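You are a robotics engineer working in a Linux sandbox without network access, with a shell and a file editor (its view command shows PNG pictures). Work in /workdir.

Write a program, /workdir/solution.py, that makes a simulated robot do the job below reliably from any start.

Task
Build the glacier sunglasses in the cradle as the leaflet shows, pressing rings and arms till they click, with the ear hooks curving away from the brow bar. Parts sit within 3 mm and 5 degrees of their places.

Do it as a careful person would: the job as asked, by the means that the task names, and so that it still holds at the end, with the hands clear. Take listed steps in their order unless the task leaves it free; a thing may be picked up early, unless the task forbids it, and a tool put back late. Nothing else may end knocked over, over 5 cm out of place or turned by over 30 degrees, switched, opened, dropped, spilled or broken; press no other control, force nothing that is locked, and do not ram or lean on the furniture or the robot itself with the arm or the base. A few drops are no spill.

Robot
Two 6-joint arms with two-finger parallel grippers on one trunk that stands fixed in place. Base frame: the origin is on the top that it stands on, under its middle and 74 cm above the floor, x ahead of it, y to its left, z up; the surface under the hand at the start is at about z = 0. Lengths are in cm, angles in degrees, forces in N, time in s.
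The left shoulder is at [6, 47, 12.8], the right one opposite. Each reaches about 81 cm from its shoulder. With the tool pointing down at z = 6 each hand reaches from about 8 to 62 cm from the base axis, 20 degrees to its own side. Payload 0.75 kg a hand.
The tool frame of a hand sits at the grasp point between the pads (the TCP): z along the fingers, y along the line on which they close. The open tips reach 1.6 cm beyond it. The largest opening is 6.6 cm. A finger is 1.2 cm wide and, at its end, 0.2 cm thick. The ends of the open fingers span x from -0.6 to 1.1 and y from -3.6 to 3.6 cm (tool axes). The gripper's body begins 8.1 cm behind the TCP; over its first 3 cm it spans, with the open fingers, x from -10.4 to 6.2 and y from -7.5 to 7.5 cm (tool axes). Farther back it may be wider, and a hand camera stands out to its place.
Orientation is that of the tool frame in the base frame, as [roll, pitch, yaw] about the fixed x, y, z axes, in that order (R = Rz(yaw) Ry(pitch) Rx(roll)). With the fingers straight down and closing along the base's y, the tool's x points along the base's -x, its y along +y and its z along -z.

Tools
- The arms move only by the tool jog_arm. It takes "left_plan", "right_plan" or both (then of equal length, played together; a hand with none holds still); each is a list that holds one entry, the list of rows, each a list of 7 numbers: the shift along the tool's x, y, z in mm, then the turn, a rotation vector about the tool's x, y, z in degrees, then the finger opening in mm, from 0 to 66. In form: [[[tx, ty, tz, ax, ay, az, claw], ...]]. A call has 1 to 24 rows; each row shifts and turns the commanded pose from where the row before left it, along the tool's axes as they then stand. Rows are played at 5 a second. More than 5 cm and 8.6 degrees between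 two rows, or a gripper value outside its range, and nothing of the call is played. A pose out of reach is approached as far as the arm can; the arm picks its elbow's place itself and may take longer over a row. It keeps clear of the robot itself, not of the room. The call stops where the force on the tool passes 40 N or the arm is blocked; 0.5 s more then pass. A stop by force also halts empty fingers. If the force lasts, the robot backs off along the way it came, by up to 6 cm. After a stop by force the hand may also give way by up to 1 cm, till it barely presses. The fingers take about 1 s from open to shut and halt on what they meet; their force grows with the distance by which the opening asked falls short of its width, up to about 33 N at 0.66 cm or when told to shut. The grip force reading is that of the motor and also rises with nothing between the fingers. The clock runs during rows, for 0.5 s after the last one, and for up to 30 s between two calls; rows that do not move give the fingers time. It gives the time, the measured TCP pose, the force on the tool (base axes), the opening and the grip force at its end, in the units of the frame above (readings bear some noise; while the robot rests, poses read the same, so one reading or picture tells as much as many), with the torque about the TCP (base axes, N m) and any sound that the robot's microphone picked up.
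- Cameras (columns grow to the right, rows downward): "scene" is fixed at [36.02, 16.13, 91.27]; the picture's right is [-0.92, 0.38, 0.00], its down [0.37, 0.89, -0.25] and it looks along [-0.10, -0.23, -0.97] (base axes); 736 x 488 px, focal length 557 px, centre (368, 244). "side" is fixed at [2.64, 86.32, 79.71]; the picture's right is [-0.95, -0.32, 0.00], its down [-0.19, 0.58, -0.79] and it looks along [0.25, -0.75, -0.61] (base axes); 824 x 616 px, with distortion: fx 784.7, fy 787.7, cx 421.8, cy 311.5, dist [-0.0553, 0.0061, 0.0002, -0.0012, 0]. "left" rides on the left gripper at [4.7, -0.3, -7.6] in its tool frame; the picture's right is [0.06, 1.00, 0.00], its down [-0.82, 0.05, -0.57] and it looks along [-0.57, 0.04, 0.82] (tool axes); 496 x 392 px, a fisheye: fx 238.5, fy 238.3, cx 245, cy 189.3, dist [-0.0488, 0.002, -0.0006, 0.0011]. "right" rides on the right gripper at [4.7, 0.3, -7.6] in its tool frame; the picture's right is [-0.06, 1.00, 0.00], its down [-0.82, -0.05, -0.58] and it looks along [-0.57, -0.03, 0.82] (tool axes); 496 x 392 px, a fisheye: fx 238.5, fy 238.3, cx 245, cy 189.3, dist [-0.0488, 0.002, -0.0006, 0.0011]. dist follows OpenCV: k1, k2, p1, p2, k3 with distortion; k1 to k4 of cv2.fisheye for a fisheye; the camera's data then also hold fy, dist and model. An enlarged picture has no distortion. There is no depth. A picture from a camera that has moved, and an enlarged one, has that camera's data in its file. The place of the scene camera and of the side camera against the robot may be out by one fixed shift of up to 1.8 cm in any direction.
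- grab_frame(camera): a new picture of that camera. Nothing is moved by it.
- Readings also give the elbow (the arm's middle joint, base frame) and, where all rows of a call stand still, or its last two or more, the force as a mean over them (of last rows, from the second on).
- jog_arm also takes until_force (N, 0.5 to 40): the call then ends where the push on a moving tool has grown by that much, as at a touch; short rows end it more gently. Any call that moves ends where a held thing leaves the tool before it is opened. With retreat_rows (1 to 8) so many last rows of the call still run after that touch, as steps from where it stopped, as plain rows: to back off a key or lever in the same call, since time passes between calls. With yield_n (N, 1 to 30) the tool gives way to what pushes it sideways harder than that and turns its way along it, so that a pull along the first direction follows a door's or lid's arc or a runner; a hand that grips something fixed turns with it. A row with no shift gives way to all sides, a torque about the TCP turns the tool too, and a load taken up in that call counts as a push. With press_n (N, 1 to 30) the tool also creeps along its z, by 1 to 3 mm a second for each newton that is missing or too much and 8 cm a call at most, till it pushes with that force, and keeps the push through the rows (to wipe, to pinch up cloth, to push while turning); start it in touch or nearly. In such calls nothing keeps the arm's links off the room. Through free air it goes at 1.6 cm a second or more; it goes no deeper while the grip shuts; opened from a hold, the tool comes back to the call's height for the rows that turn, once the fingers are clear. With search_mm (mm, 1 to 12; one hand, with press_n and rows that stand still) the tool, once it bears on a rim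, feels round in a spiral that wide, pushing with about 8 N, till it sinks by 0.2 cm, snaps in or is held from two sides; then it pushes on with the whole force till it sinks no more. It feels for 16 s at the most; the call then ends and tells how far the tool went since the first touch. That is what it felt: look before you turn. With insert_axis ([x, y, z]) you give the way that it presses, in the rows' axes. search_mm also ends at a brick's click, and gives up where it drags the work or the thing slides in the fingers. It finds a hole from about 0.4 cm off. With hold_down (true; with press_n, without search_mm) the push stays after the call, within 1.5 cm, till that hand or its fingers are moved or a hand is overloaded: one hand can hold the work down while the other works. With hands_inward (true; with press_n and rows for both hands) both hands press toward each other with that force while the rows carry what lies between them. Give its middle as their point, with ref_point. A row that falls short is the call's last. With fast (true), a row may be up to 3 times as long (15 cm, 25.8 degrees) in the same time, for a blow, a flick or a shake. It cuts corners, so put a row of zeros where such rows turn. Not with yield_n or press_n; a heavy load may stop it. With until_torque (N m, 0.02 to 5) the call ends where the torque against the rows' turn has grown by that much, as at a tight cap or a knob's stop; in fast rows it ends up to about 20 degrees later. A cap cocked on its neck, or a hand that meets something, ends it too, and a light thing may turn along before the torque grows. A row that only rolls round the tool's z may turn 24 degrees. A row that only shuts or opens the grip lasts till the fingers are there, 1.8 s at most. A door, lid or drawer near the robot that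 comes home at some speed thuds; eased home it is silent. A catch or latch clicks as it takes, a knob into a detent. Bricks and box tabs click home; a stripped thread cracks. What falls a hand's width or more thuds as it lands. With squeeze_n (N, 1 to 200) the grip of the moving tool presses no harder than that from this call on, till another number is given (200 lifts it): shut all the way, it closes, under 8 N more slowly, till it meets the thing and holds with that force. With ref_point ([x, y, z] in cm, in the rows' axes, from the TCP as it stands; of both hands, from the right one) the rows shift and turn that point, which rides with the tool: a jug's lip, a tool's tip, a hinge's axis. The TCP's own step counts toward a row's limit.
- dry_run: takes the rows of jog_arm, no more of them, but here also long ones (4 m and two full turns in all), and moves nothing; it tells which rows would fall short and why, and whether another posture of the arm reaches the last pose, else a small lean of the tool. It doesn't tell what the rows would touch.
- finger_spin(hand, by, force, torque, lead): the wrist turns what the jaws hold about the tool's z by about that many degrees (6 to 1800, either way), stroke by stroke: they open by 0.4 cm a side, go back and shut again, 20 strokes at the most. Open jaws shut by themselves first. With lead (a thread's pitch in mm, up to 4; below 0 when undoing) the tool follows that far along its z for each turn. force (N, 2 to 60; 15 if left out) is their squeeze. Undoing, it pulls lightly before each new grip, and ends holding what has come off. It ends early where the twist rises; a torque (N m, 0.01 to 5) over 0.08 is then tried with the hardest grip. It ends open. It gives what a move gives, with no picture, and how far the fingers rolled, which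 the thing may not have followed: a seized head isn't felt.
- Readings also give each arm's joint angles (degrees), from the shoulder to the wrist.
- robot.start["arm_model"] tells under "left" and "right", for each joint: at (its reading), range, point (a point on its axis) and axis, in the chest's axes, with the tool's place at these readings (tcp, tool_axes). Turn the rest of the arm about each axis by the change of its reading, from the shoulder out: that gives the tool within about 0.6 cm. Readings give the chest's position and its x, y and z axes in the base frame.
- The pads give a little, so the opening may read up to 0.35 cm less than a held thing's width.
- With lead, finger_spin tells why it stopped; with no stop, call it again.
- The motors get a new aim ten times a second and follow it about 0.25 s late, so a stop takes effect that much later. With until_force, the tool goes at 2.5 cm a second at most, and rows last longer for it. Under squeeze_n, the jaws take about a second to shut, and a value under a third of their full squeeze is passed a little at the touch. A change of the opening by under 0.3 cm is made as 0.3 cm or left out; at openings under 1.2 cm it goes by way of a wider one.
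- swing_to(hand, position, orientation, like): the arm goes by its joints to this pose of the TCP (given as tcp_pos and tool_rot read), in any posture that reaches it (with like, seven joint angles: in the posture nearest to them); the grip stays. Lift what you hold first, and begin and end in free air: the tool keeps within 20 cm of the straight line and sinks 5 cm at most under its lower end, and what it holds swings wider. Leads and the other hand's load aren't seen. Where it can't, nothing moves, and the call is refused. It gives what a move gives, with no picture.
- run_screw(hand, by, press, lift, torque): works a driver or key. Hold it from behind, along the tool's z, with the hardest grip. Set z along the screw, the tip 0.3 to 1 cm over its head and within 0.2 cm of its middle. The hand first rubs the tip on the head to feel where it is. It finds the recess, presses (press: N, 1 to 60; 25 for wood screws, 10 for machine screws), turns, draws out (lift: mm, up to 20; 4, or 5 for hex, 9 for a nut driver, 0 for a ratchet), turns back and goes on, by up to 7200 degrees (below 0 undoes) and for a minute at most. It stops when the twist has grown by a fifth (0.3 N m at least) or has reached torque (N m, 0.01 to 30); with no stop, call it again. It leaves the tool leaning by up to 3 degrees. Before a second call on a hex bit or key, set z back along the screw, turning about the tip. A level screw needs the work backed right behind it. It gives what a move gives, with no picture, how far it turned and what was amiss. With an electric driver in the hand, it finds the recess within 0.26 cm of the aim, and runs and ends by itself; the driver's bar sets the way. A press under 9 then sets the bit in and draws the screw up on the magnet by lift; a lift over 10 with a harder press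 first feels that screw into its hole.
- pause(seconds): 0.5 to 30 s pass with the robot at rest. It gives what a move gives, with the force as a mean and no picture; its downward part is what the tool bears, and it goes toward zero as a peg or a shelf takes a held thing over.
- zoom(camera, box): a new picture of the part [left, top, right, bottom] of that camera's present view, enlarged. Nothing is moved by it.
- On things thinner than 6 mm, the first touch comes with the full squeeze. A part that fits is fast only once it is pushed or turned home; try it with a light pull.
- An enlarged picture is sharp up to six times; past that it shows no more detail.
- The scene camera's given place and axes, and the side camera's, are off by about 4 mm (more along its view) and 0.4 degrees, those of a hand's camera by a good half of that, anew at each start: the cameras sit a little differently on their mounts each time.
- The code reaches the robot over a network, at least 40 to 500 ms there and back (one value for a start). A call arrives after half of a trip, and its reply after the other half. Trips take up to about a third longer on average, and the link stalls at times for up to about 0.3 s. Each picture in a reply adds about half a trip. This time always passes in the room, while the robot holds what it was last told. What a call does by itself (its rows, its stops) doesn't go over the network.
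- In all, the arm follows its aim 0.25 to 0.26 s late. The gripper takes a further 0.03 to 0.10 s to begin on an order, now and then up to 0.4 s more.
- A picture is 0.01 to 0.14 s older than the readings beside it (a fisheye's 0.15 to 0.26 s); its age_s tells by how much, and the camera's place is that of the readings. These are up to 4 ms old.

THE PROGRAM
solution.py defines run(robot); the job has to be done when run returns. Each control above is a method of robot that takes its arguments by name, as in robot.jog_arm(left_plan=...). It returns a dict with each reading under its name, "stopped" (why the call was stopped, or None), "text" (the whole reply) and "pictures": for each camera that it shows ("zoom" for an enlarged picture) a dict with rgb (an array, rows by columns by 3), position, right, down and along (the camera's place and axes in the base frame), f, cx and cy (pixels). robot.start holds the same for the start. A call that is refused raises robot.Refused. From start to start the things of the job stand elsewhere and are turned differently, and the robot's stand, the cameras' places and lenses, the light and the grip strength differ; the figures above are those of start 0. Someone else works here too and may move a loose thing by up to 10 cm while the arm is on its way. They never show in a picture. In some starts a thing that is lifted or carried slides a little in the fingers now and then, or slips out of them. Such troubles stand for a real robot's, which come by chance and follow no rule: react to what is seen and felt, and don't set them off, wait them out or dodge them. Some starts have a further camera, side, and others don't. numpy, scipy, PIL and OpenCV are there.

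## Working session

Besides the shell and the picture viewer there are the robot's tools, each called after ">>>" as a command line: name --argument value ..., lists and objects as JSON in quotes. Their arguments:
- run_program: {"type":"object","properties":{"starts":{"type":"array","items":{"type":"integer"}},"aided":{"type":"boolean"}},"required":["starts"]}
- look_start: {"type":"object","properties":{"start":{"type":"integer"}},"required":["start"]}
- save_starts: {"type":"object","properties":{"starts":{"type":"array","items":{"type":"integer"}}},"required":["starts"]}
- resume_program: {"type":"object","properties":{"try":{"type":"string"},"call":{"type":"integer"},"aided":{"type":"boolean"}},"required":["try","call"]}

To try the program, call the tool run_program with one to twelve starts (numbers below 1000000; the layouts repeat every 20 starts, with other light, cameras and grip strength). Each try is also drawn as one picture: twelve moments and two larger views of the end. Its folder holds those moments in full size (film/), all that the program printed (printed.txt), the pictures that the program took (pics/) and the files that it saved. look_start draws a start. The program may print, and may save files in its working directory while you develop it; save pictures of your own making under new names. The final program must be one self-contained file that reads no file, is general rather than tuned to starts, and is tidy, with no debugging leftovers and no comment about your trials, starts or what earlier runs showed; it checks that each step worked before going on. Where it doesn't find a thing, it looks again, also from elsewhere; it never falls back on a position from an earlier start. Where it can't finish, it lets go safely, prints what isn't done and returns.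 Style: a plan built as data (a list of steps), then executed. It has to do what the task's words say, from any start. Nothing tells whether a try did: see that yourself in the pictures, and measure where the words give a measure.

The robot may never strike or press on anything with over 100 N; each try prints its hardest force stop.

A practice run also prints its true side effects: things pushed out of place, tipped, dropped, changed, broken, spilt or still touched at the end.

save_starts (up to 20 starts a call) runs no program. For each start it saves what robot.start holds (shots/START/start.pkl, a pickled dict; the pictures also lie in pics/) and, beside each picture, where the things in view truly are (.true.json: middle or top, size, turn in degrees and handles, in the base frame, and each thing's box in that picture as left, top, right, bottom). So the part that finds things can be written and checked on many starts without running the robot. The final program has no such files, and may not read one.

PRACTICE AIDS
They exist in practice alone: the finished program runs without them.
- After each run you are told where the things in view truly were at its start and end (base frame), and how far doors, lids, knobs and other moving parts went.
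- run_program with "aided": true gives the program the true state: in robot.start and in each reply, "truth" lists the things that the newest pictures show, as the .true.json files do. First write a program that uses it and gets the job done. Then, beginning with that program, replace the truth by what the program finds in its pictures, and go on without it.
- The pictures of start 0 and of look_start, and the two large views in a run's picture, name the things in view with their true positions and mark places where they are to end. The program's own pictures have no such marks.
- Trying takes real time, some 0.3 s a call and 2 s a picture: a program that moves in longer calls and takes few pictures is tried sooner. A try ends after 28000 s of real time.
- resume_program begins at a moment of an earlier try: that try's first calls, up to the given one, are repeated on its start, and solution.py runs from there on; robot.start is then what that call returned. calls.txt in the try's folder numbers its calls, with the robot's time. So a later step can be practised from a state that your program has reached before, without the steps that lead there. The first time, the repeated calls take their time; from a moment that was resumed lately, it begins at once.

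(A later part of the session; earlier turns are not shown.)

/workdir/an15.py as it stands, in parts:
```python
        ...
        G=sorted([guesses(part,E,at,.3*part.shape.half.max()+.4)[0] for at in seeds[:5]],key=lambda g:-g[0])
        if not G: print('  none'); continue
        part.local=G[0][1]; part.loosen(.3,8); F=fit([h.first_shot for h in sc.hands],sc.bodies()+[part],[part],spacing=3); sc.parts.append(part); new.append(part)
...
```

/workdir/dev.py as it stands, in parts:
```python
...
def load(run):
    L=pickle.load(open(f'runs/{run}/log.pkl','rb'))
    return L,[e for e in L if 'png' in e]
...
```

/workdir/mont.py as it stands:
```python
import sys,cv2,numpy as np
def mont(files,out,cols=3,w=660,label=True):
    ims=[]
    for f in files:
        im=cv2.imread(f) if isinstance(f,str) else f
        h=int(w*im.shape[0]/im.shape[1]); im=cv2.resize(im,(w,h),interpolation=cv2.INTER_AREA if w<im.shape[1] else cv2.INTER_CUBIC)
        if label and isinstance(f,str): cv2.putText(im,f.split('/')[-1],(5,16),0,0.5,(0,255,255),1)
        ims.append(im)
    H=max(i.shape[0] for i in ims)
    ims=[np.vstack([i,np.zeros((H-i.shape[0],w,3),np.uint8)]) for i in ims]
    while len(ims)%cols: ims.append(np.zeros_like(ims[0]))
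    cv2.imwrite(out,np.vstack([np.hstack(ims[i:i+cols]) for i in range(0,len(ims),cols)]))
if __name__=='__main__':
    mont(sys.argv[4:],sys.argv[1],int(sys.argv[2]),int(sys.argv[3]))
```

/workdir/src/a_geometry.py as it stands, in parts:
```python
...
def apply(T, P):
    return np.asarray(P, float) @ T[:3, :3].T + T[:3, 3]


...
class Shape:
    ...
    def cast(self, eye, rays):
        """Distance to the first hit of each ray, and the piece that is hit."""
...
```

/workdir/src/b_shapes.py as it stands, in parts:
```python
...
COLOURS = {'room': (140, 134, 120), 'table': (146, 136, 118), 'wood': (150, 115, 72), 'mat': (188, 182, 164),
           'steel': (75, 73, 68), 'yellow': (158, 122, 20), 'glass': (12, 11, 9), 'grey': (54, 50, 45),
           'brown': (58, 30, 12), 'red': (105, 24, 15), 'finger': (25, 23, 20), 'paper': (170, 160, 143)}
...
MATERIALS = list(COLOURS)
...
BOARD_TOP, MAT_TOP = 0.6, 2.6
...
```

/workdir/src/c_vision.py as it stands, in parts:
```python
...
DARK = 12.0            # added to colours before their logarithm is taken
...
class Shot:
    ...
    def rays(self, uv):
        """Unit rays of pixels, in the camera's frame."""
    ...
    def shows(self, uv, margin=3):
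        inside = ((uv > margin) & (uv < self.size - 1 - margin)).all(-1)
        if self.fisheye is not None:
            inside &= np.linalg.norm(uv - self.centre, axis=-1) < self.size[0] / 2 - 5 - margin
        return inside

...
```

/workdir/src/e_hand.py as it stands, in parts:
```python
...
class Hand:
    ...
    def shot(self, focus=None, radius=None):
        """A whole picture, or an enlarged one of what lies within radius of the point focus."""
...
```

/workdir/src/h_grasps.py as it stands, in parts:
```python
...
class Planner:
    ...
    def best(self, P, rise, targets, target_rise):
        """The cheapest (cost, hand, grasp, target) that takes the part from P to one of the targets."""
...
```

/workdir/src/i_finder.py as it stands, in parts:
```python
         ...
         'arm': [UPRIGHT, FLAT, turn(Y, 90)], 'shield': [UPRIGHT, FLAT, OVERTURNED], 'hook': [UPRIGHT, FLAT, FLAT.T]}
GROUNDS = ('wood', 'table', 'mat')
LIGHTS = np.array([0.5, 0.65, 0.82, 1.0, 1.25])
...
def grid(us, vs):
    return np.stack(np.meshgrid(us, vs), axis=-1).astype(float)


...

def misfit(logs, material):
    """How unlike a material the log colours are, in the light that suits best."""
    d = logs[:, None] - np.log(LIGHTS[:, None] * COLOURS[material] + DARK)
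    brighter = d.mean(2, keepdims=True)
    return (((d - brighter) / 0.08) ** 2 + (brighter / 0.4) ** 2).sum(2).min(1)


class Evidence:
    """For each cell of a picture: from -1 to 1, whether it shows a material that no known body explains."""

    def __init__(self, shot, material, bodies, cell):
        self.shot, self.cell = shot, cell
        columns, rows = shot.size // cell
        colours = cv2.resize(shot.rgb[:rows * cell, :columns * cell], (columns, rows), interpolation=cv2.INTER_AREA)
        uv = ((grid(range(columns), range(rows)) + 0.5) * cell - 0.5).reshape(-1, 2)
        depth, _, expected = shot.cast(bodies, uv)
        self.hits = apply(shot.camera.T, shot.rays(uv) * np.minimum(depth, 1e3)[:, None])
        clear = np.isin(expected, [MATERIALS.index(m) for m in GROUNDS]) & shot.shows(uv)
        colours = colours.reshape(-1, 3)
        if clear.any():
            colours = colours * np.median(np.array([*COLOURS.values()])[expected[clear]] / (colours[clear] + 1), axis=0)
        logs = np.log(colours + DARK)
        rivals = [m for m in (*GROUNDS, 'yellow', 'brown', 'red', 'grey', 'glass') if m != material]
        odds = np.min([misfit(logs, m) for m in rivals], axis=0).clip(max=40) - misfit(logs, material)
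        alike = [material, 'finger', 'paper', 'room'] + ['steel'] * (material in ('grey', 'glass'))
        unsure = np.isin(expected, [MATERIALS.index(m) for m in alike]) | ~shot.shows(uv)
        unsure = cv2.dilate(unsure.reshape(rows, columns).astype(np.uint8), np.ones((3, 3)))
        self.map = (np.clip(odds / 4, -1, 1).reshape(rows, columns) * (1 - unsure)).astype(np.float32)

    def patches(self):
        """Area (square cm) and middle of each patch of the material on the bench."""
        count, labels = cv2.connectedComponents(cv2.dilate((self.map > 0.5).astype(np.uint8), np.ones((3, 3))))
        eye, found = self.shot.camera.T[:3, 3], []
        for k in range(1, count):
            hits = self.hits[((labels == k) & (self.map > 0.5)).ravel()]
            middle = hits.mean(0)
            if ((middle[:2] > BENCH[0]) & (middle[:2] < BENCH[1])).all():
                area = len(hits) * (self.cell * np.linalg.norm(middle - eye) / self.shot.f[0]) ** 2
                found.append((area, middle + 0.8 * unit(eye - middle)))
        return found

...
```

View /workdir/pics/m1.png

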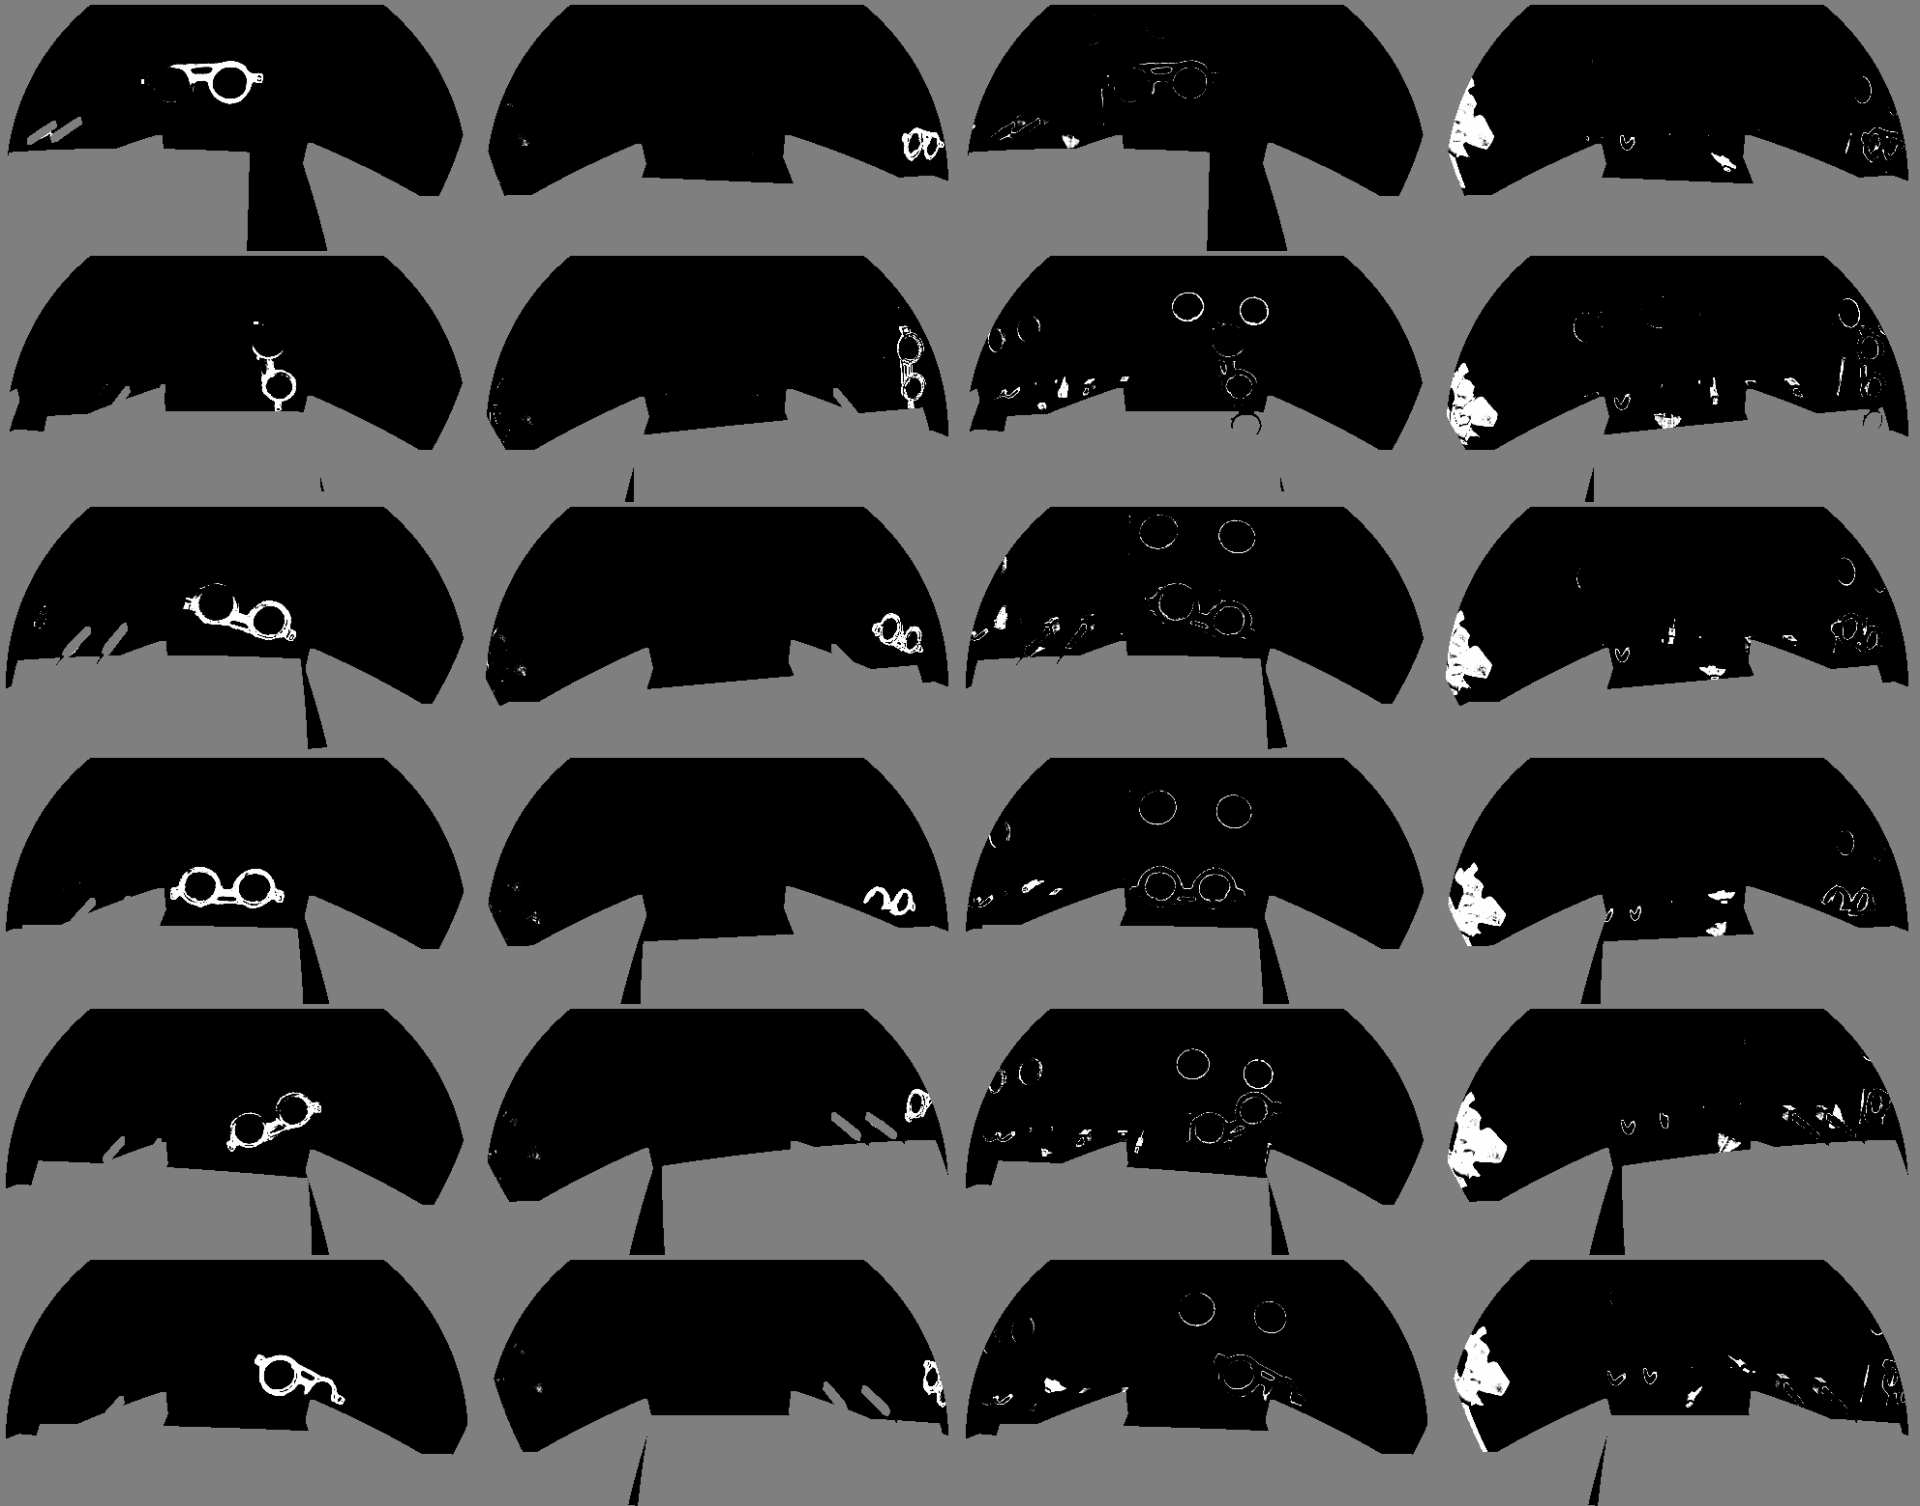

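```bash
cd /workdir && python - <<'E'
s=open('src/i_finder.py').read()
a=s.index("def misfit"); b=s.index("    def patches")
s=s[:a]+'''def misfit(logs, material):
    """How unlike a material the log colours are, in the light and with the sheen that suit best."""
    colour = np.array(COLOURS[material])
    sheens = [0] if material in GROUNDS else [0, 0.1 * colour.max(), 0.25 * colour.max()]
    d = logs[:, None] - np.log([light * colour + sheen + DARK for light in LIGHTS for sheen in sheens])
    brighter = d.mean(2, keepdims=True)
    return (((d - brighter) / 0.08) ** 2 + (brighter / 0.4) ** 2).sum(2).min(1)


class Evidence:
    """For each cell of a picture, from -1 to 1: whether a material lies where bare ground is expected."""

    def __init__(self, shot, material, bodies, cell):
        self.shot, self.cell = shot, cell
        columns, rows = shot.size // cell
        colours = cv2.resize(shot.rgb[:rows * cell, :columns * cell], (columns, rows), interpolation=cv2.INTER_AREA)
        uv = ((grid(range(columns), range(rows)) + 0.5) * cell - 0.5).reshape(-1, 2)
        depth, _, expected = shot.cast(bodies, uv)
        self.hits = apply(shot.camera.T, shot.rays(uv) * np.minimum(depth, 1e3)[:, None])
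        bare = np.any([(expected == MATERIALS.index(m)) & (np.abs(self.hits[:, 2] - z) < 0.01)
                       for m, z in GROUNDS.items()], axis=0) & shot.shows(uv)
        bare = cv2.erode(bare.reshape(rows, columns).astype(np.uint8), np.ones((3, 3))).ravel() > 0
        self.map = np.zeros((rows, columns), np.float32)
        if bare.any():
            colours = colours.reshape(-1, 3)[bare] + 1
            colours *= np.median(np.array([*COLOURS.values()])[expected[bare]] / colours, axis=0)
            logs = np.log(colours + DARK)
            rivals = [m for m in (*GROUNDS, 'yellow', 'brown', 'red', 'grey', 'glass') if m != material]
            odds = np.min([misfit(logs, m) for m in rivals], axis=0).clip(max=40) - misfit(logs, material)
            self.map.ravel()[bare] = np.clip(odds / 4, -1, 1)

'''+s[b:]
s=s.replace("GROUNDS = ('wood', 'table', 'mat')","GROUNDS = {'table': 0.0, 'wood': BOARD_TOP, 'mat': MAT_TOP}")
open('src/i_finder.py','w').write(s)
E
sed -i "s/^        if not G: print('  none'); continue/        if not G: print('  none'); continue\n        if name=='shield': print('     ',[(round(g[0],1),round(g[1][2,2],1)) for g in guesses(part,E,apply(G[0][1],part.shape.middle),1)[::3]])/" an15.py; python an15.py 3 13 18 7 2>&1 | sed 's/np.float..//g'
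```

```text
3:  0.71 0.63
   frame [34.4 29.4  0.7  0. ] [40.6  0. ] 0.70 err [-0.  -0.1 -0.5] z [-0.  -0.2 -1. ] yaw -180 180.0 1.2 7s
      [((4.7), (-0.0)), ((4.6), (0.2)), ((4.5), (-0.1)), ((4.4), (-0.1)), ((4.0), (1.0)), ((4.0), (-1.0)), ((3.9), (-1.0)), ((3.9), (-1.0)), ((3.9), (-1.0)), ((3.7), (-1.0))]
   shield [5.3 3.9 0.8 0.2 0.2] [4.9 2.9] 0.69 err [ 0.  -0.1  0.2] z [ 1.  -0.2  0. ] yaw 81 51.0 3.0 11s
      [((3.1), (1.0)), ((3.0), (1.0)), ((2.9), (1.0)), ((2.8), (1.0)), ((1.6), (-1.0)), ((1.5), (-1.0)), ((1.4), (-1.0)), ((-0.0), (-0.0)), ((-0.5), (-0.1)), ((-0.7), (-0.0))]
   shield [3.9 0.8 0.2 0.2 0.1] [2.9] 0.90 err [-0.1 -0.   0.1] z [-0.  0.  1.] yaw -116 64.0 3.0 8s
13:  0.60 0.61
   frame [34.9 30.5] [37.4] 0.60 err [ 0.1 -0.  -0.1] z [-0.  -0.2  1. ] yaw -71 -72.0 1.2 5s
      [((8.2), (-0.0)), ((8.1), (0.2)), ((8.0), (-0.0)), ((7.5), (0.1)), ((7.2), (1.0)), ((7.1), (1.0)), ((7.0), (1.0)), ((5.1), (-1.0)), ((5.0), (-1.0)), ((4.7), (-1.0))]
   shield [6.6 5.  3.8 2.5 0.2] [8.3 5.6] 0.61 err [-0.5 -0.2  0.1] z [-0.7 -0.7  0.1] yaw -46 -7.0 3.0 11s
      [((5.7), (1.0)), ((5.6), (1.0)), ((5.5), (1.0)), ((5.4), (1.0)), ((3.3), (-1.0)), ((3.1), (-1.0)), ((3.0), (-1.0)), ((-0.4), (0.2)), ((-0.6), (0.1)), ((-1.0), (0.0))]
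   shield [5.  2.5 0.2 0.2 0.1] [5.7] 0.97 err [ 0.  -0.   0.1] z [ 0. -0.  1.] yaw -8 -9.0 3.0 8s
18:  0.67 0.55
   frame [17.4 10.7 10.4 10.4 10.2] [36.4 34.8 31.5] 0.66 err [ 0.  -0.   0.4] z [0. 0. 1.] yaw -1 0.0 1.2 8s
      [((6.4), (1.0)), ((6.3), (1.0)), ((6.2), (1.0)), ((5.9), (1.0)), ((3.9), (-1.0)), ((3.8), (-1.0)), ((3.7), (-1.0)), ((1.4), (-0.3)), ((0.6), (-0.2)), ((0.3), (0.3))]
   shield [5.8 4.6 2.9 0.3 0.2] [6.4 5.1] 0.98 err [-0.  0.  0.] z [-0.1 -0.   1. ] yaw -87 -87.0 3.0 11s
      [((5.1), (-0.1)), ((5.1), (-0.1)), ((4.9), (0.1)), ((4.7), (1.0)), ((4.7), (1.0)), ((4.7), (1.0)), ((4.6), (1.0)), ((3.9), (-1.0)), ((3.8), (-1.0)), ((3.8), (-1.0))]
   shield [5.8 0.2 0.2 0.2 0.1] [5.1] 0.67 err [ 0.  -0.2 -0.1] z [-0.1 -1.  -0. ] yaw -6 207.0 3.0 9s
7:  0.63 0.71
   frame [19.5 17.4 12.4  1.1  0.1] [35.  34.3 30.7] 0.65 err [-0.  -0.   0.2] z [-0.  -0.1  1. ] yaw 34 34.0 1.2 8s
      [((5.9), (0.1)), ((5.8), (0.0)), ((5.7), (-0.1)), ((5.6), (-1.0)), ((5.4), (-1.0)), ((5.3), (-1.0)), ((5.1), (-0.1)), ((4.7), (1.0)), ((4.5), (1.0)), ((4.4), (1.0))]
   shield [6.6 3.4 2.8 2.1 1.3] [6.1 3.5 3.4 0.1] 0.60 err [-0.3  0.1  0.2] z [-0.1  1.   0.1] yaw -173 150.0 3.0 16s
      [((3.5), (1.0)), ((3.4), (1.0)), ((3.3), (1.0)), ((3.2), (1.0)), ((1.1), (-1.0)), ((0.6), (0.3)), ((0.6), (-1.0)), ((0.5), (-1.0)), ((0.2), (0.2)), ((-0.2), (0.1))]
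   shield [2.8 2.1 1.3 0.6 0.4] [3.5 3.4 0.1] 0.89 err [-0.1 -0.1  0.1] z [-0. -0.  1.] yaw -15 -15.0 3.0 16s
```

View /workdir/pics/m1.png

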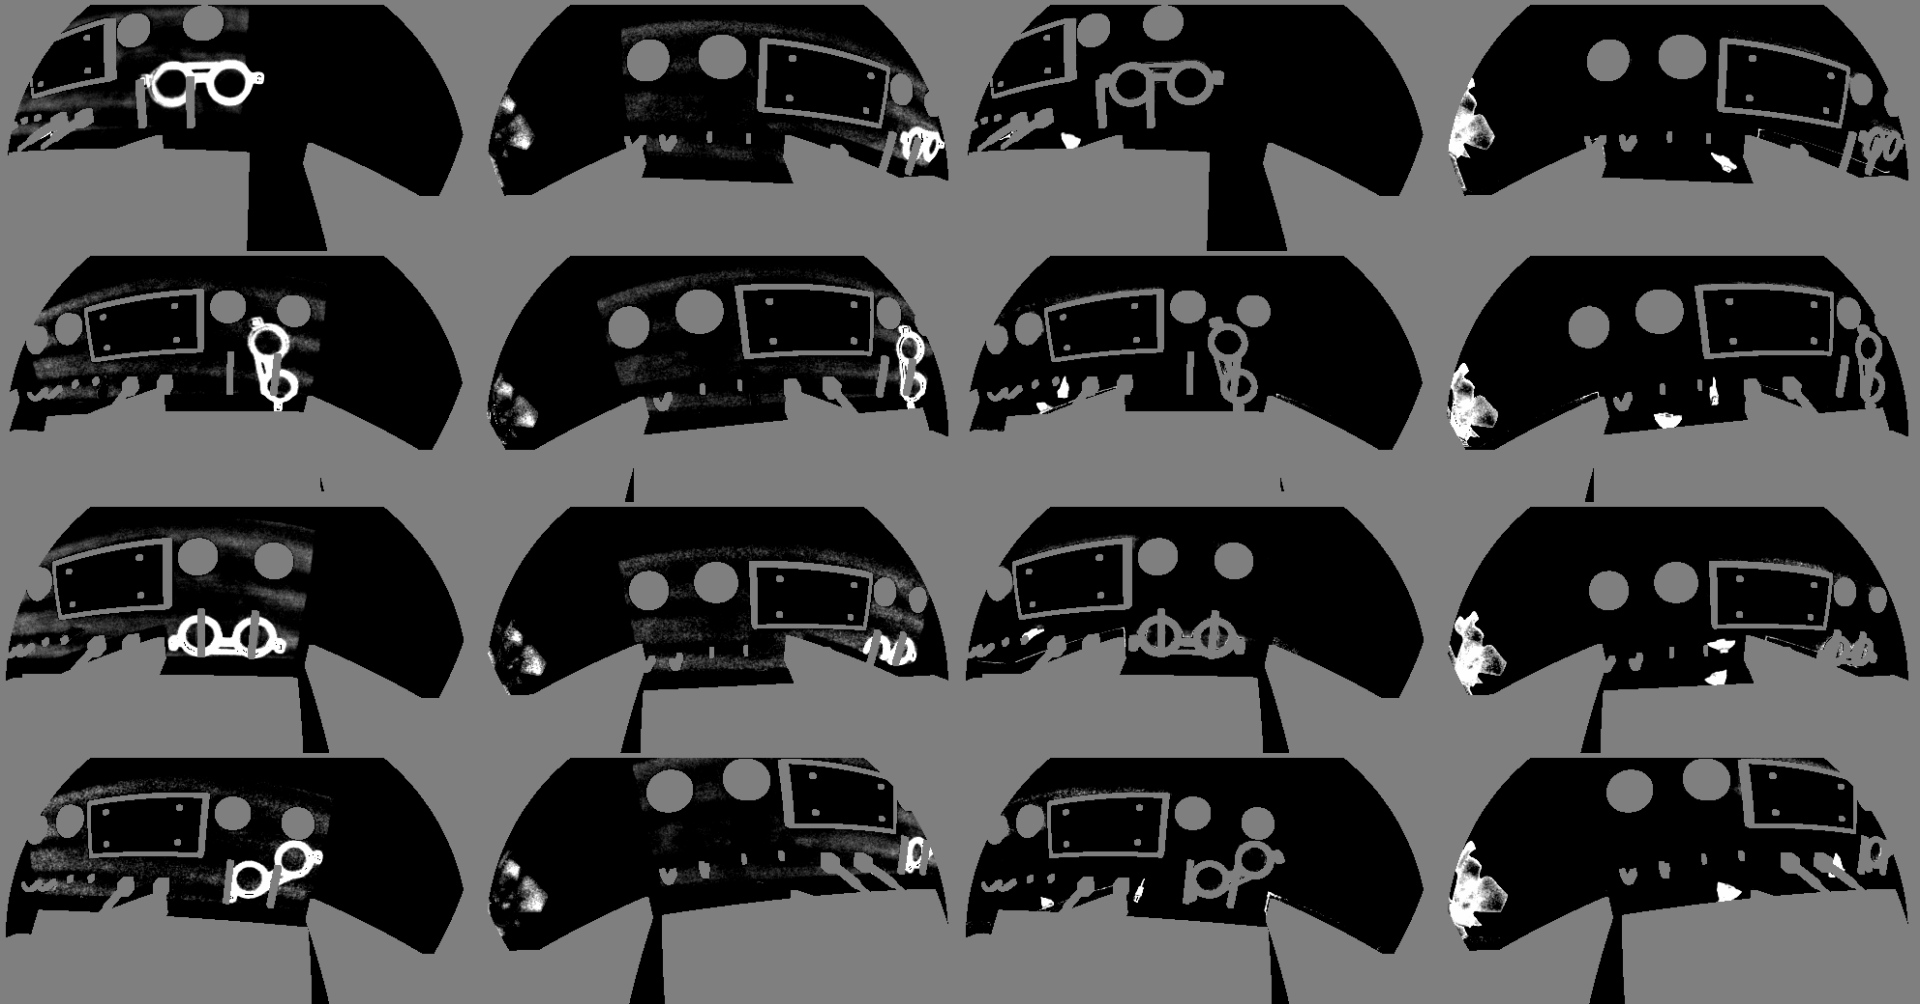

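```bash
cd /workdir && python - <<'E'
import json,pickle,numpy as np
for st in (0,3,6,7,13,18,19,11):
    T=json.load(open(f'shots/{st}/pics/000_scene.true.json'))['things']
    print(st,[ (t['name'][:22],t['centre'],t['size'],t['yaw'],{k:v for k,v in t.items() if k not in('name','centre','size','yaw','box')}) for t in T if 'leaflet' in t['name'] or ('shield' in t['name'] and t['centre'][2]<1)])
s=pickle.load(open('shots/0/start.pkl','rb')); print(s['arm_model']['left']['range'])
print([(t['name'],t['centre'],t['size']) for t in json.load(open(f'shots/0/pics/000_scene.true.json'))['things']])
E
python mont.py pics/m1.png 2 900 shots/13/pics/000_side.png shots/3/pics/000_side.png shots/7/pics/000_side.png shots/18/pics/000_side.png 2>&1 | tail -1; ls shots/*/pics/000_side.png
```

```text
0 [('glacier sunglasses lea', [59.2, 1.2, 13.3], [42.0, 19.3, 26.5], -93.0, {'tilt': 0, 'foot_top_z': [0.0, 26.5]})]
3 [('side shield', [47.6, 11.3, 0.5], [0.9, 4.5, 3.0], -39.0, {'tilt': 90, 'foot_top_z': [0.0, 0.9]}), ('glacier sunglasses lea', [59.4, 7.7, 13.3], [42.0, 19.3, 26.5], -91.0, {'tilt': 0, 'foot_top_z': [0.0, 26.5]})]
6 [('glacier sunglasses lea', [59.3, -4.9, 13.3], [42.0, 19.3, 26.5], -91.0, {'tilt': 0, 'foot_top_z': [0.0, 26.5]})]
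7 [('side shield', [47.5, -12.5, 0.6], [0.9, 4.5, 3.0], 60.0, {'tilt': 90, 'foot_top_z': [-0.2, 1.3]}), ('glacier sunglasses lea', [59.5, -0.9, 13.3], [42.0, 19.3, 26.5], -92.0, {'tilt': 0, 'foot_top_z': [0.0, 26.5]})]
13 [('side shield', [47.5, -15.6, 0.5], [0.9, 4.5, 3.0], -97.0, {'tilt': 90, 'foot_top_z': [0.0, 0.9]}), ('glacier sunglasses lea', [59.5, 1.1, 13.3], [42.0, 19.3, 26.5], -88.0, {'tilt': 0, 'foot_top_z': [0.0, 26.5]})]
18 [('side shield', [47.4, -13.3, 0.6], [0.9, 4.5, 3.0], 117.0, {'tilt': 90, 'foot_top_z': [-0.2, 1.3]}), ('glacier sunglasses lea', [59.2, -1.2, 13.3], [42.0, 19.3, 26.5], -92.0, {'tilt': 0, 'foot_top_z': [0.0, 26.5]})]
19 [('side shield', [47.5, -0.9, 0.5], [0.9, 4.5, 3.0], 2.0, {'tilt': 90, 'foot_top_z': [0.0, 0.9]}), ('glacier sunglasses lea', [59.0, -4.7, 13.3], [42.0, 19.3, 26.5], -89.0, {'tilt': 0, 'foot_top_z': [0.0, 26.5]})]
11 [('side shield', [48.1, -9.4, 0.5], [0.9, 4.5, 3.0], -107.0, {'tilt': 90, 'foot_top_z': [0.0, 0.9]}), ('glacier sunglasses lea', [59.4, -1.8, 13.3], [42.0, 19.3, 26.5], -89.0, {'tilt': 0, 'foot_top_z': [0.0, 26.5]})]
[[-175.0, 175.0], [-104.0, 70.0], [0.0, 0.0], [2.0, 178.0], [-175.0, 175.0], [-105.0, 126.0], [-175.0, 175.0]]
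[('glacier frame', [41.5, 16.2, 2.1], [15.1, 5.5, 1.2]), ('dark lens', [31.0, 21.2, 1.9], [4.6, 4.6, 0.2]), ('side shield', [40.8, -8.0, 2.1], [0.9, 4.5, 3.0]), ('ear hook', [41.1, -20.3, 3.7], [0.7, 2.7, 4.5]), ('dark lens', [31.0, 12.2, 1.9], [4.6, 4.6, 0.2]), ('side shield', [38.8, -12.8, 2.1], [0.9, 4.5, 3.0]), ('ear hook', [41.1, -24.8, 3.7], [0.7, 2.7, 4.5]), ('lens ring', [31.0, -13.8, 1.9], [5.3, 5.2, 0.5]), ('temple arm', [42.7, 2.8, 6.4], [0.4, 0.9, 11.5]), ('lens ring', [31.0, -22.8, 1.9], [5.3, 5.2, 0.5]), ('temple arm', [42.7, -3.2, 6.4], [0.4, 0.9, 11.5]), ('frame cradle', [33.0, -0.3, 1.9], [18.0, 9.0, 2.6]), ('small parts board', [35.5, -0.3, 1.7], [54.0, 20.0, 3.4]), ('glacier sunglasses leaflet', [59.2, 1.2, 13.3], [42.0, 19.3, 26.5])]
shots/0/pics/000_side.png
shots/1/pics/000_side.png
shots/10/pics/000_side.png
shots/11/pics/000_side.png
shots/12/pics/000_side.png
shots/13/pics/000_side.png
shots/14/pics/000_side.png
shots/15/pics/000_side.png
shots/16/pics/000_side.png
shots/17/pics/000_side.png
shots/18/pics/000_side.png
shots/19/pics/000_side.png
shots/2/pics/000_side.png
shots/3/pics/000_side.png
shots/4/pics/000_side.png
shots/5/pics/000_side.png
shots/6/pics/000_side.png
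shots/7/pics/000_side.png
shots/8/pics/000_side.png
shots/9/pics/000_side.png
```

```bash
cd /workdir && python - <<'E'
import json,cv2,numpy as np
from mont import mont
ims=[]
for st in (3,7,11,13,18,19):
  for c in ('scene','side'):
    T=json.load(open(f'shots/{st}/pics/000_{c}.true.json'))['things']; im=cv2.imread(f'shots/{st}/pics/000_{c}.png')
    L=[t for t in T if 'shield' in t['name'] and t['centre'][2]<1]
    if L:
        b=L[0]['box']; u,v=int((b[0]+b[2])/2),int((b[1]+b[3])/2); im=cv2.copyMakeBorder(im,60,60,60,60,0); ims.append(cv2.resize(im[v:v+120,u:u+120],(320,320),interpolation=cv2.INTER_CUBIC)); cv2.putText(ims[-1],f'{st} {c}',(5,20),0,.6,(0,255,255))
mont(ims,'pics/m1.png',6,320)
E
```

```text
(no output)
```

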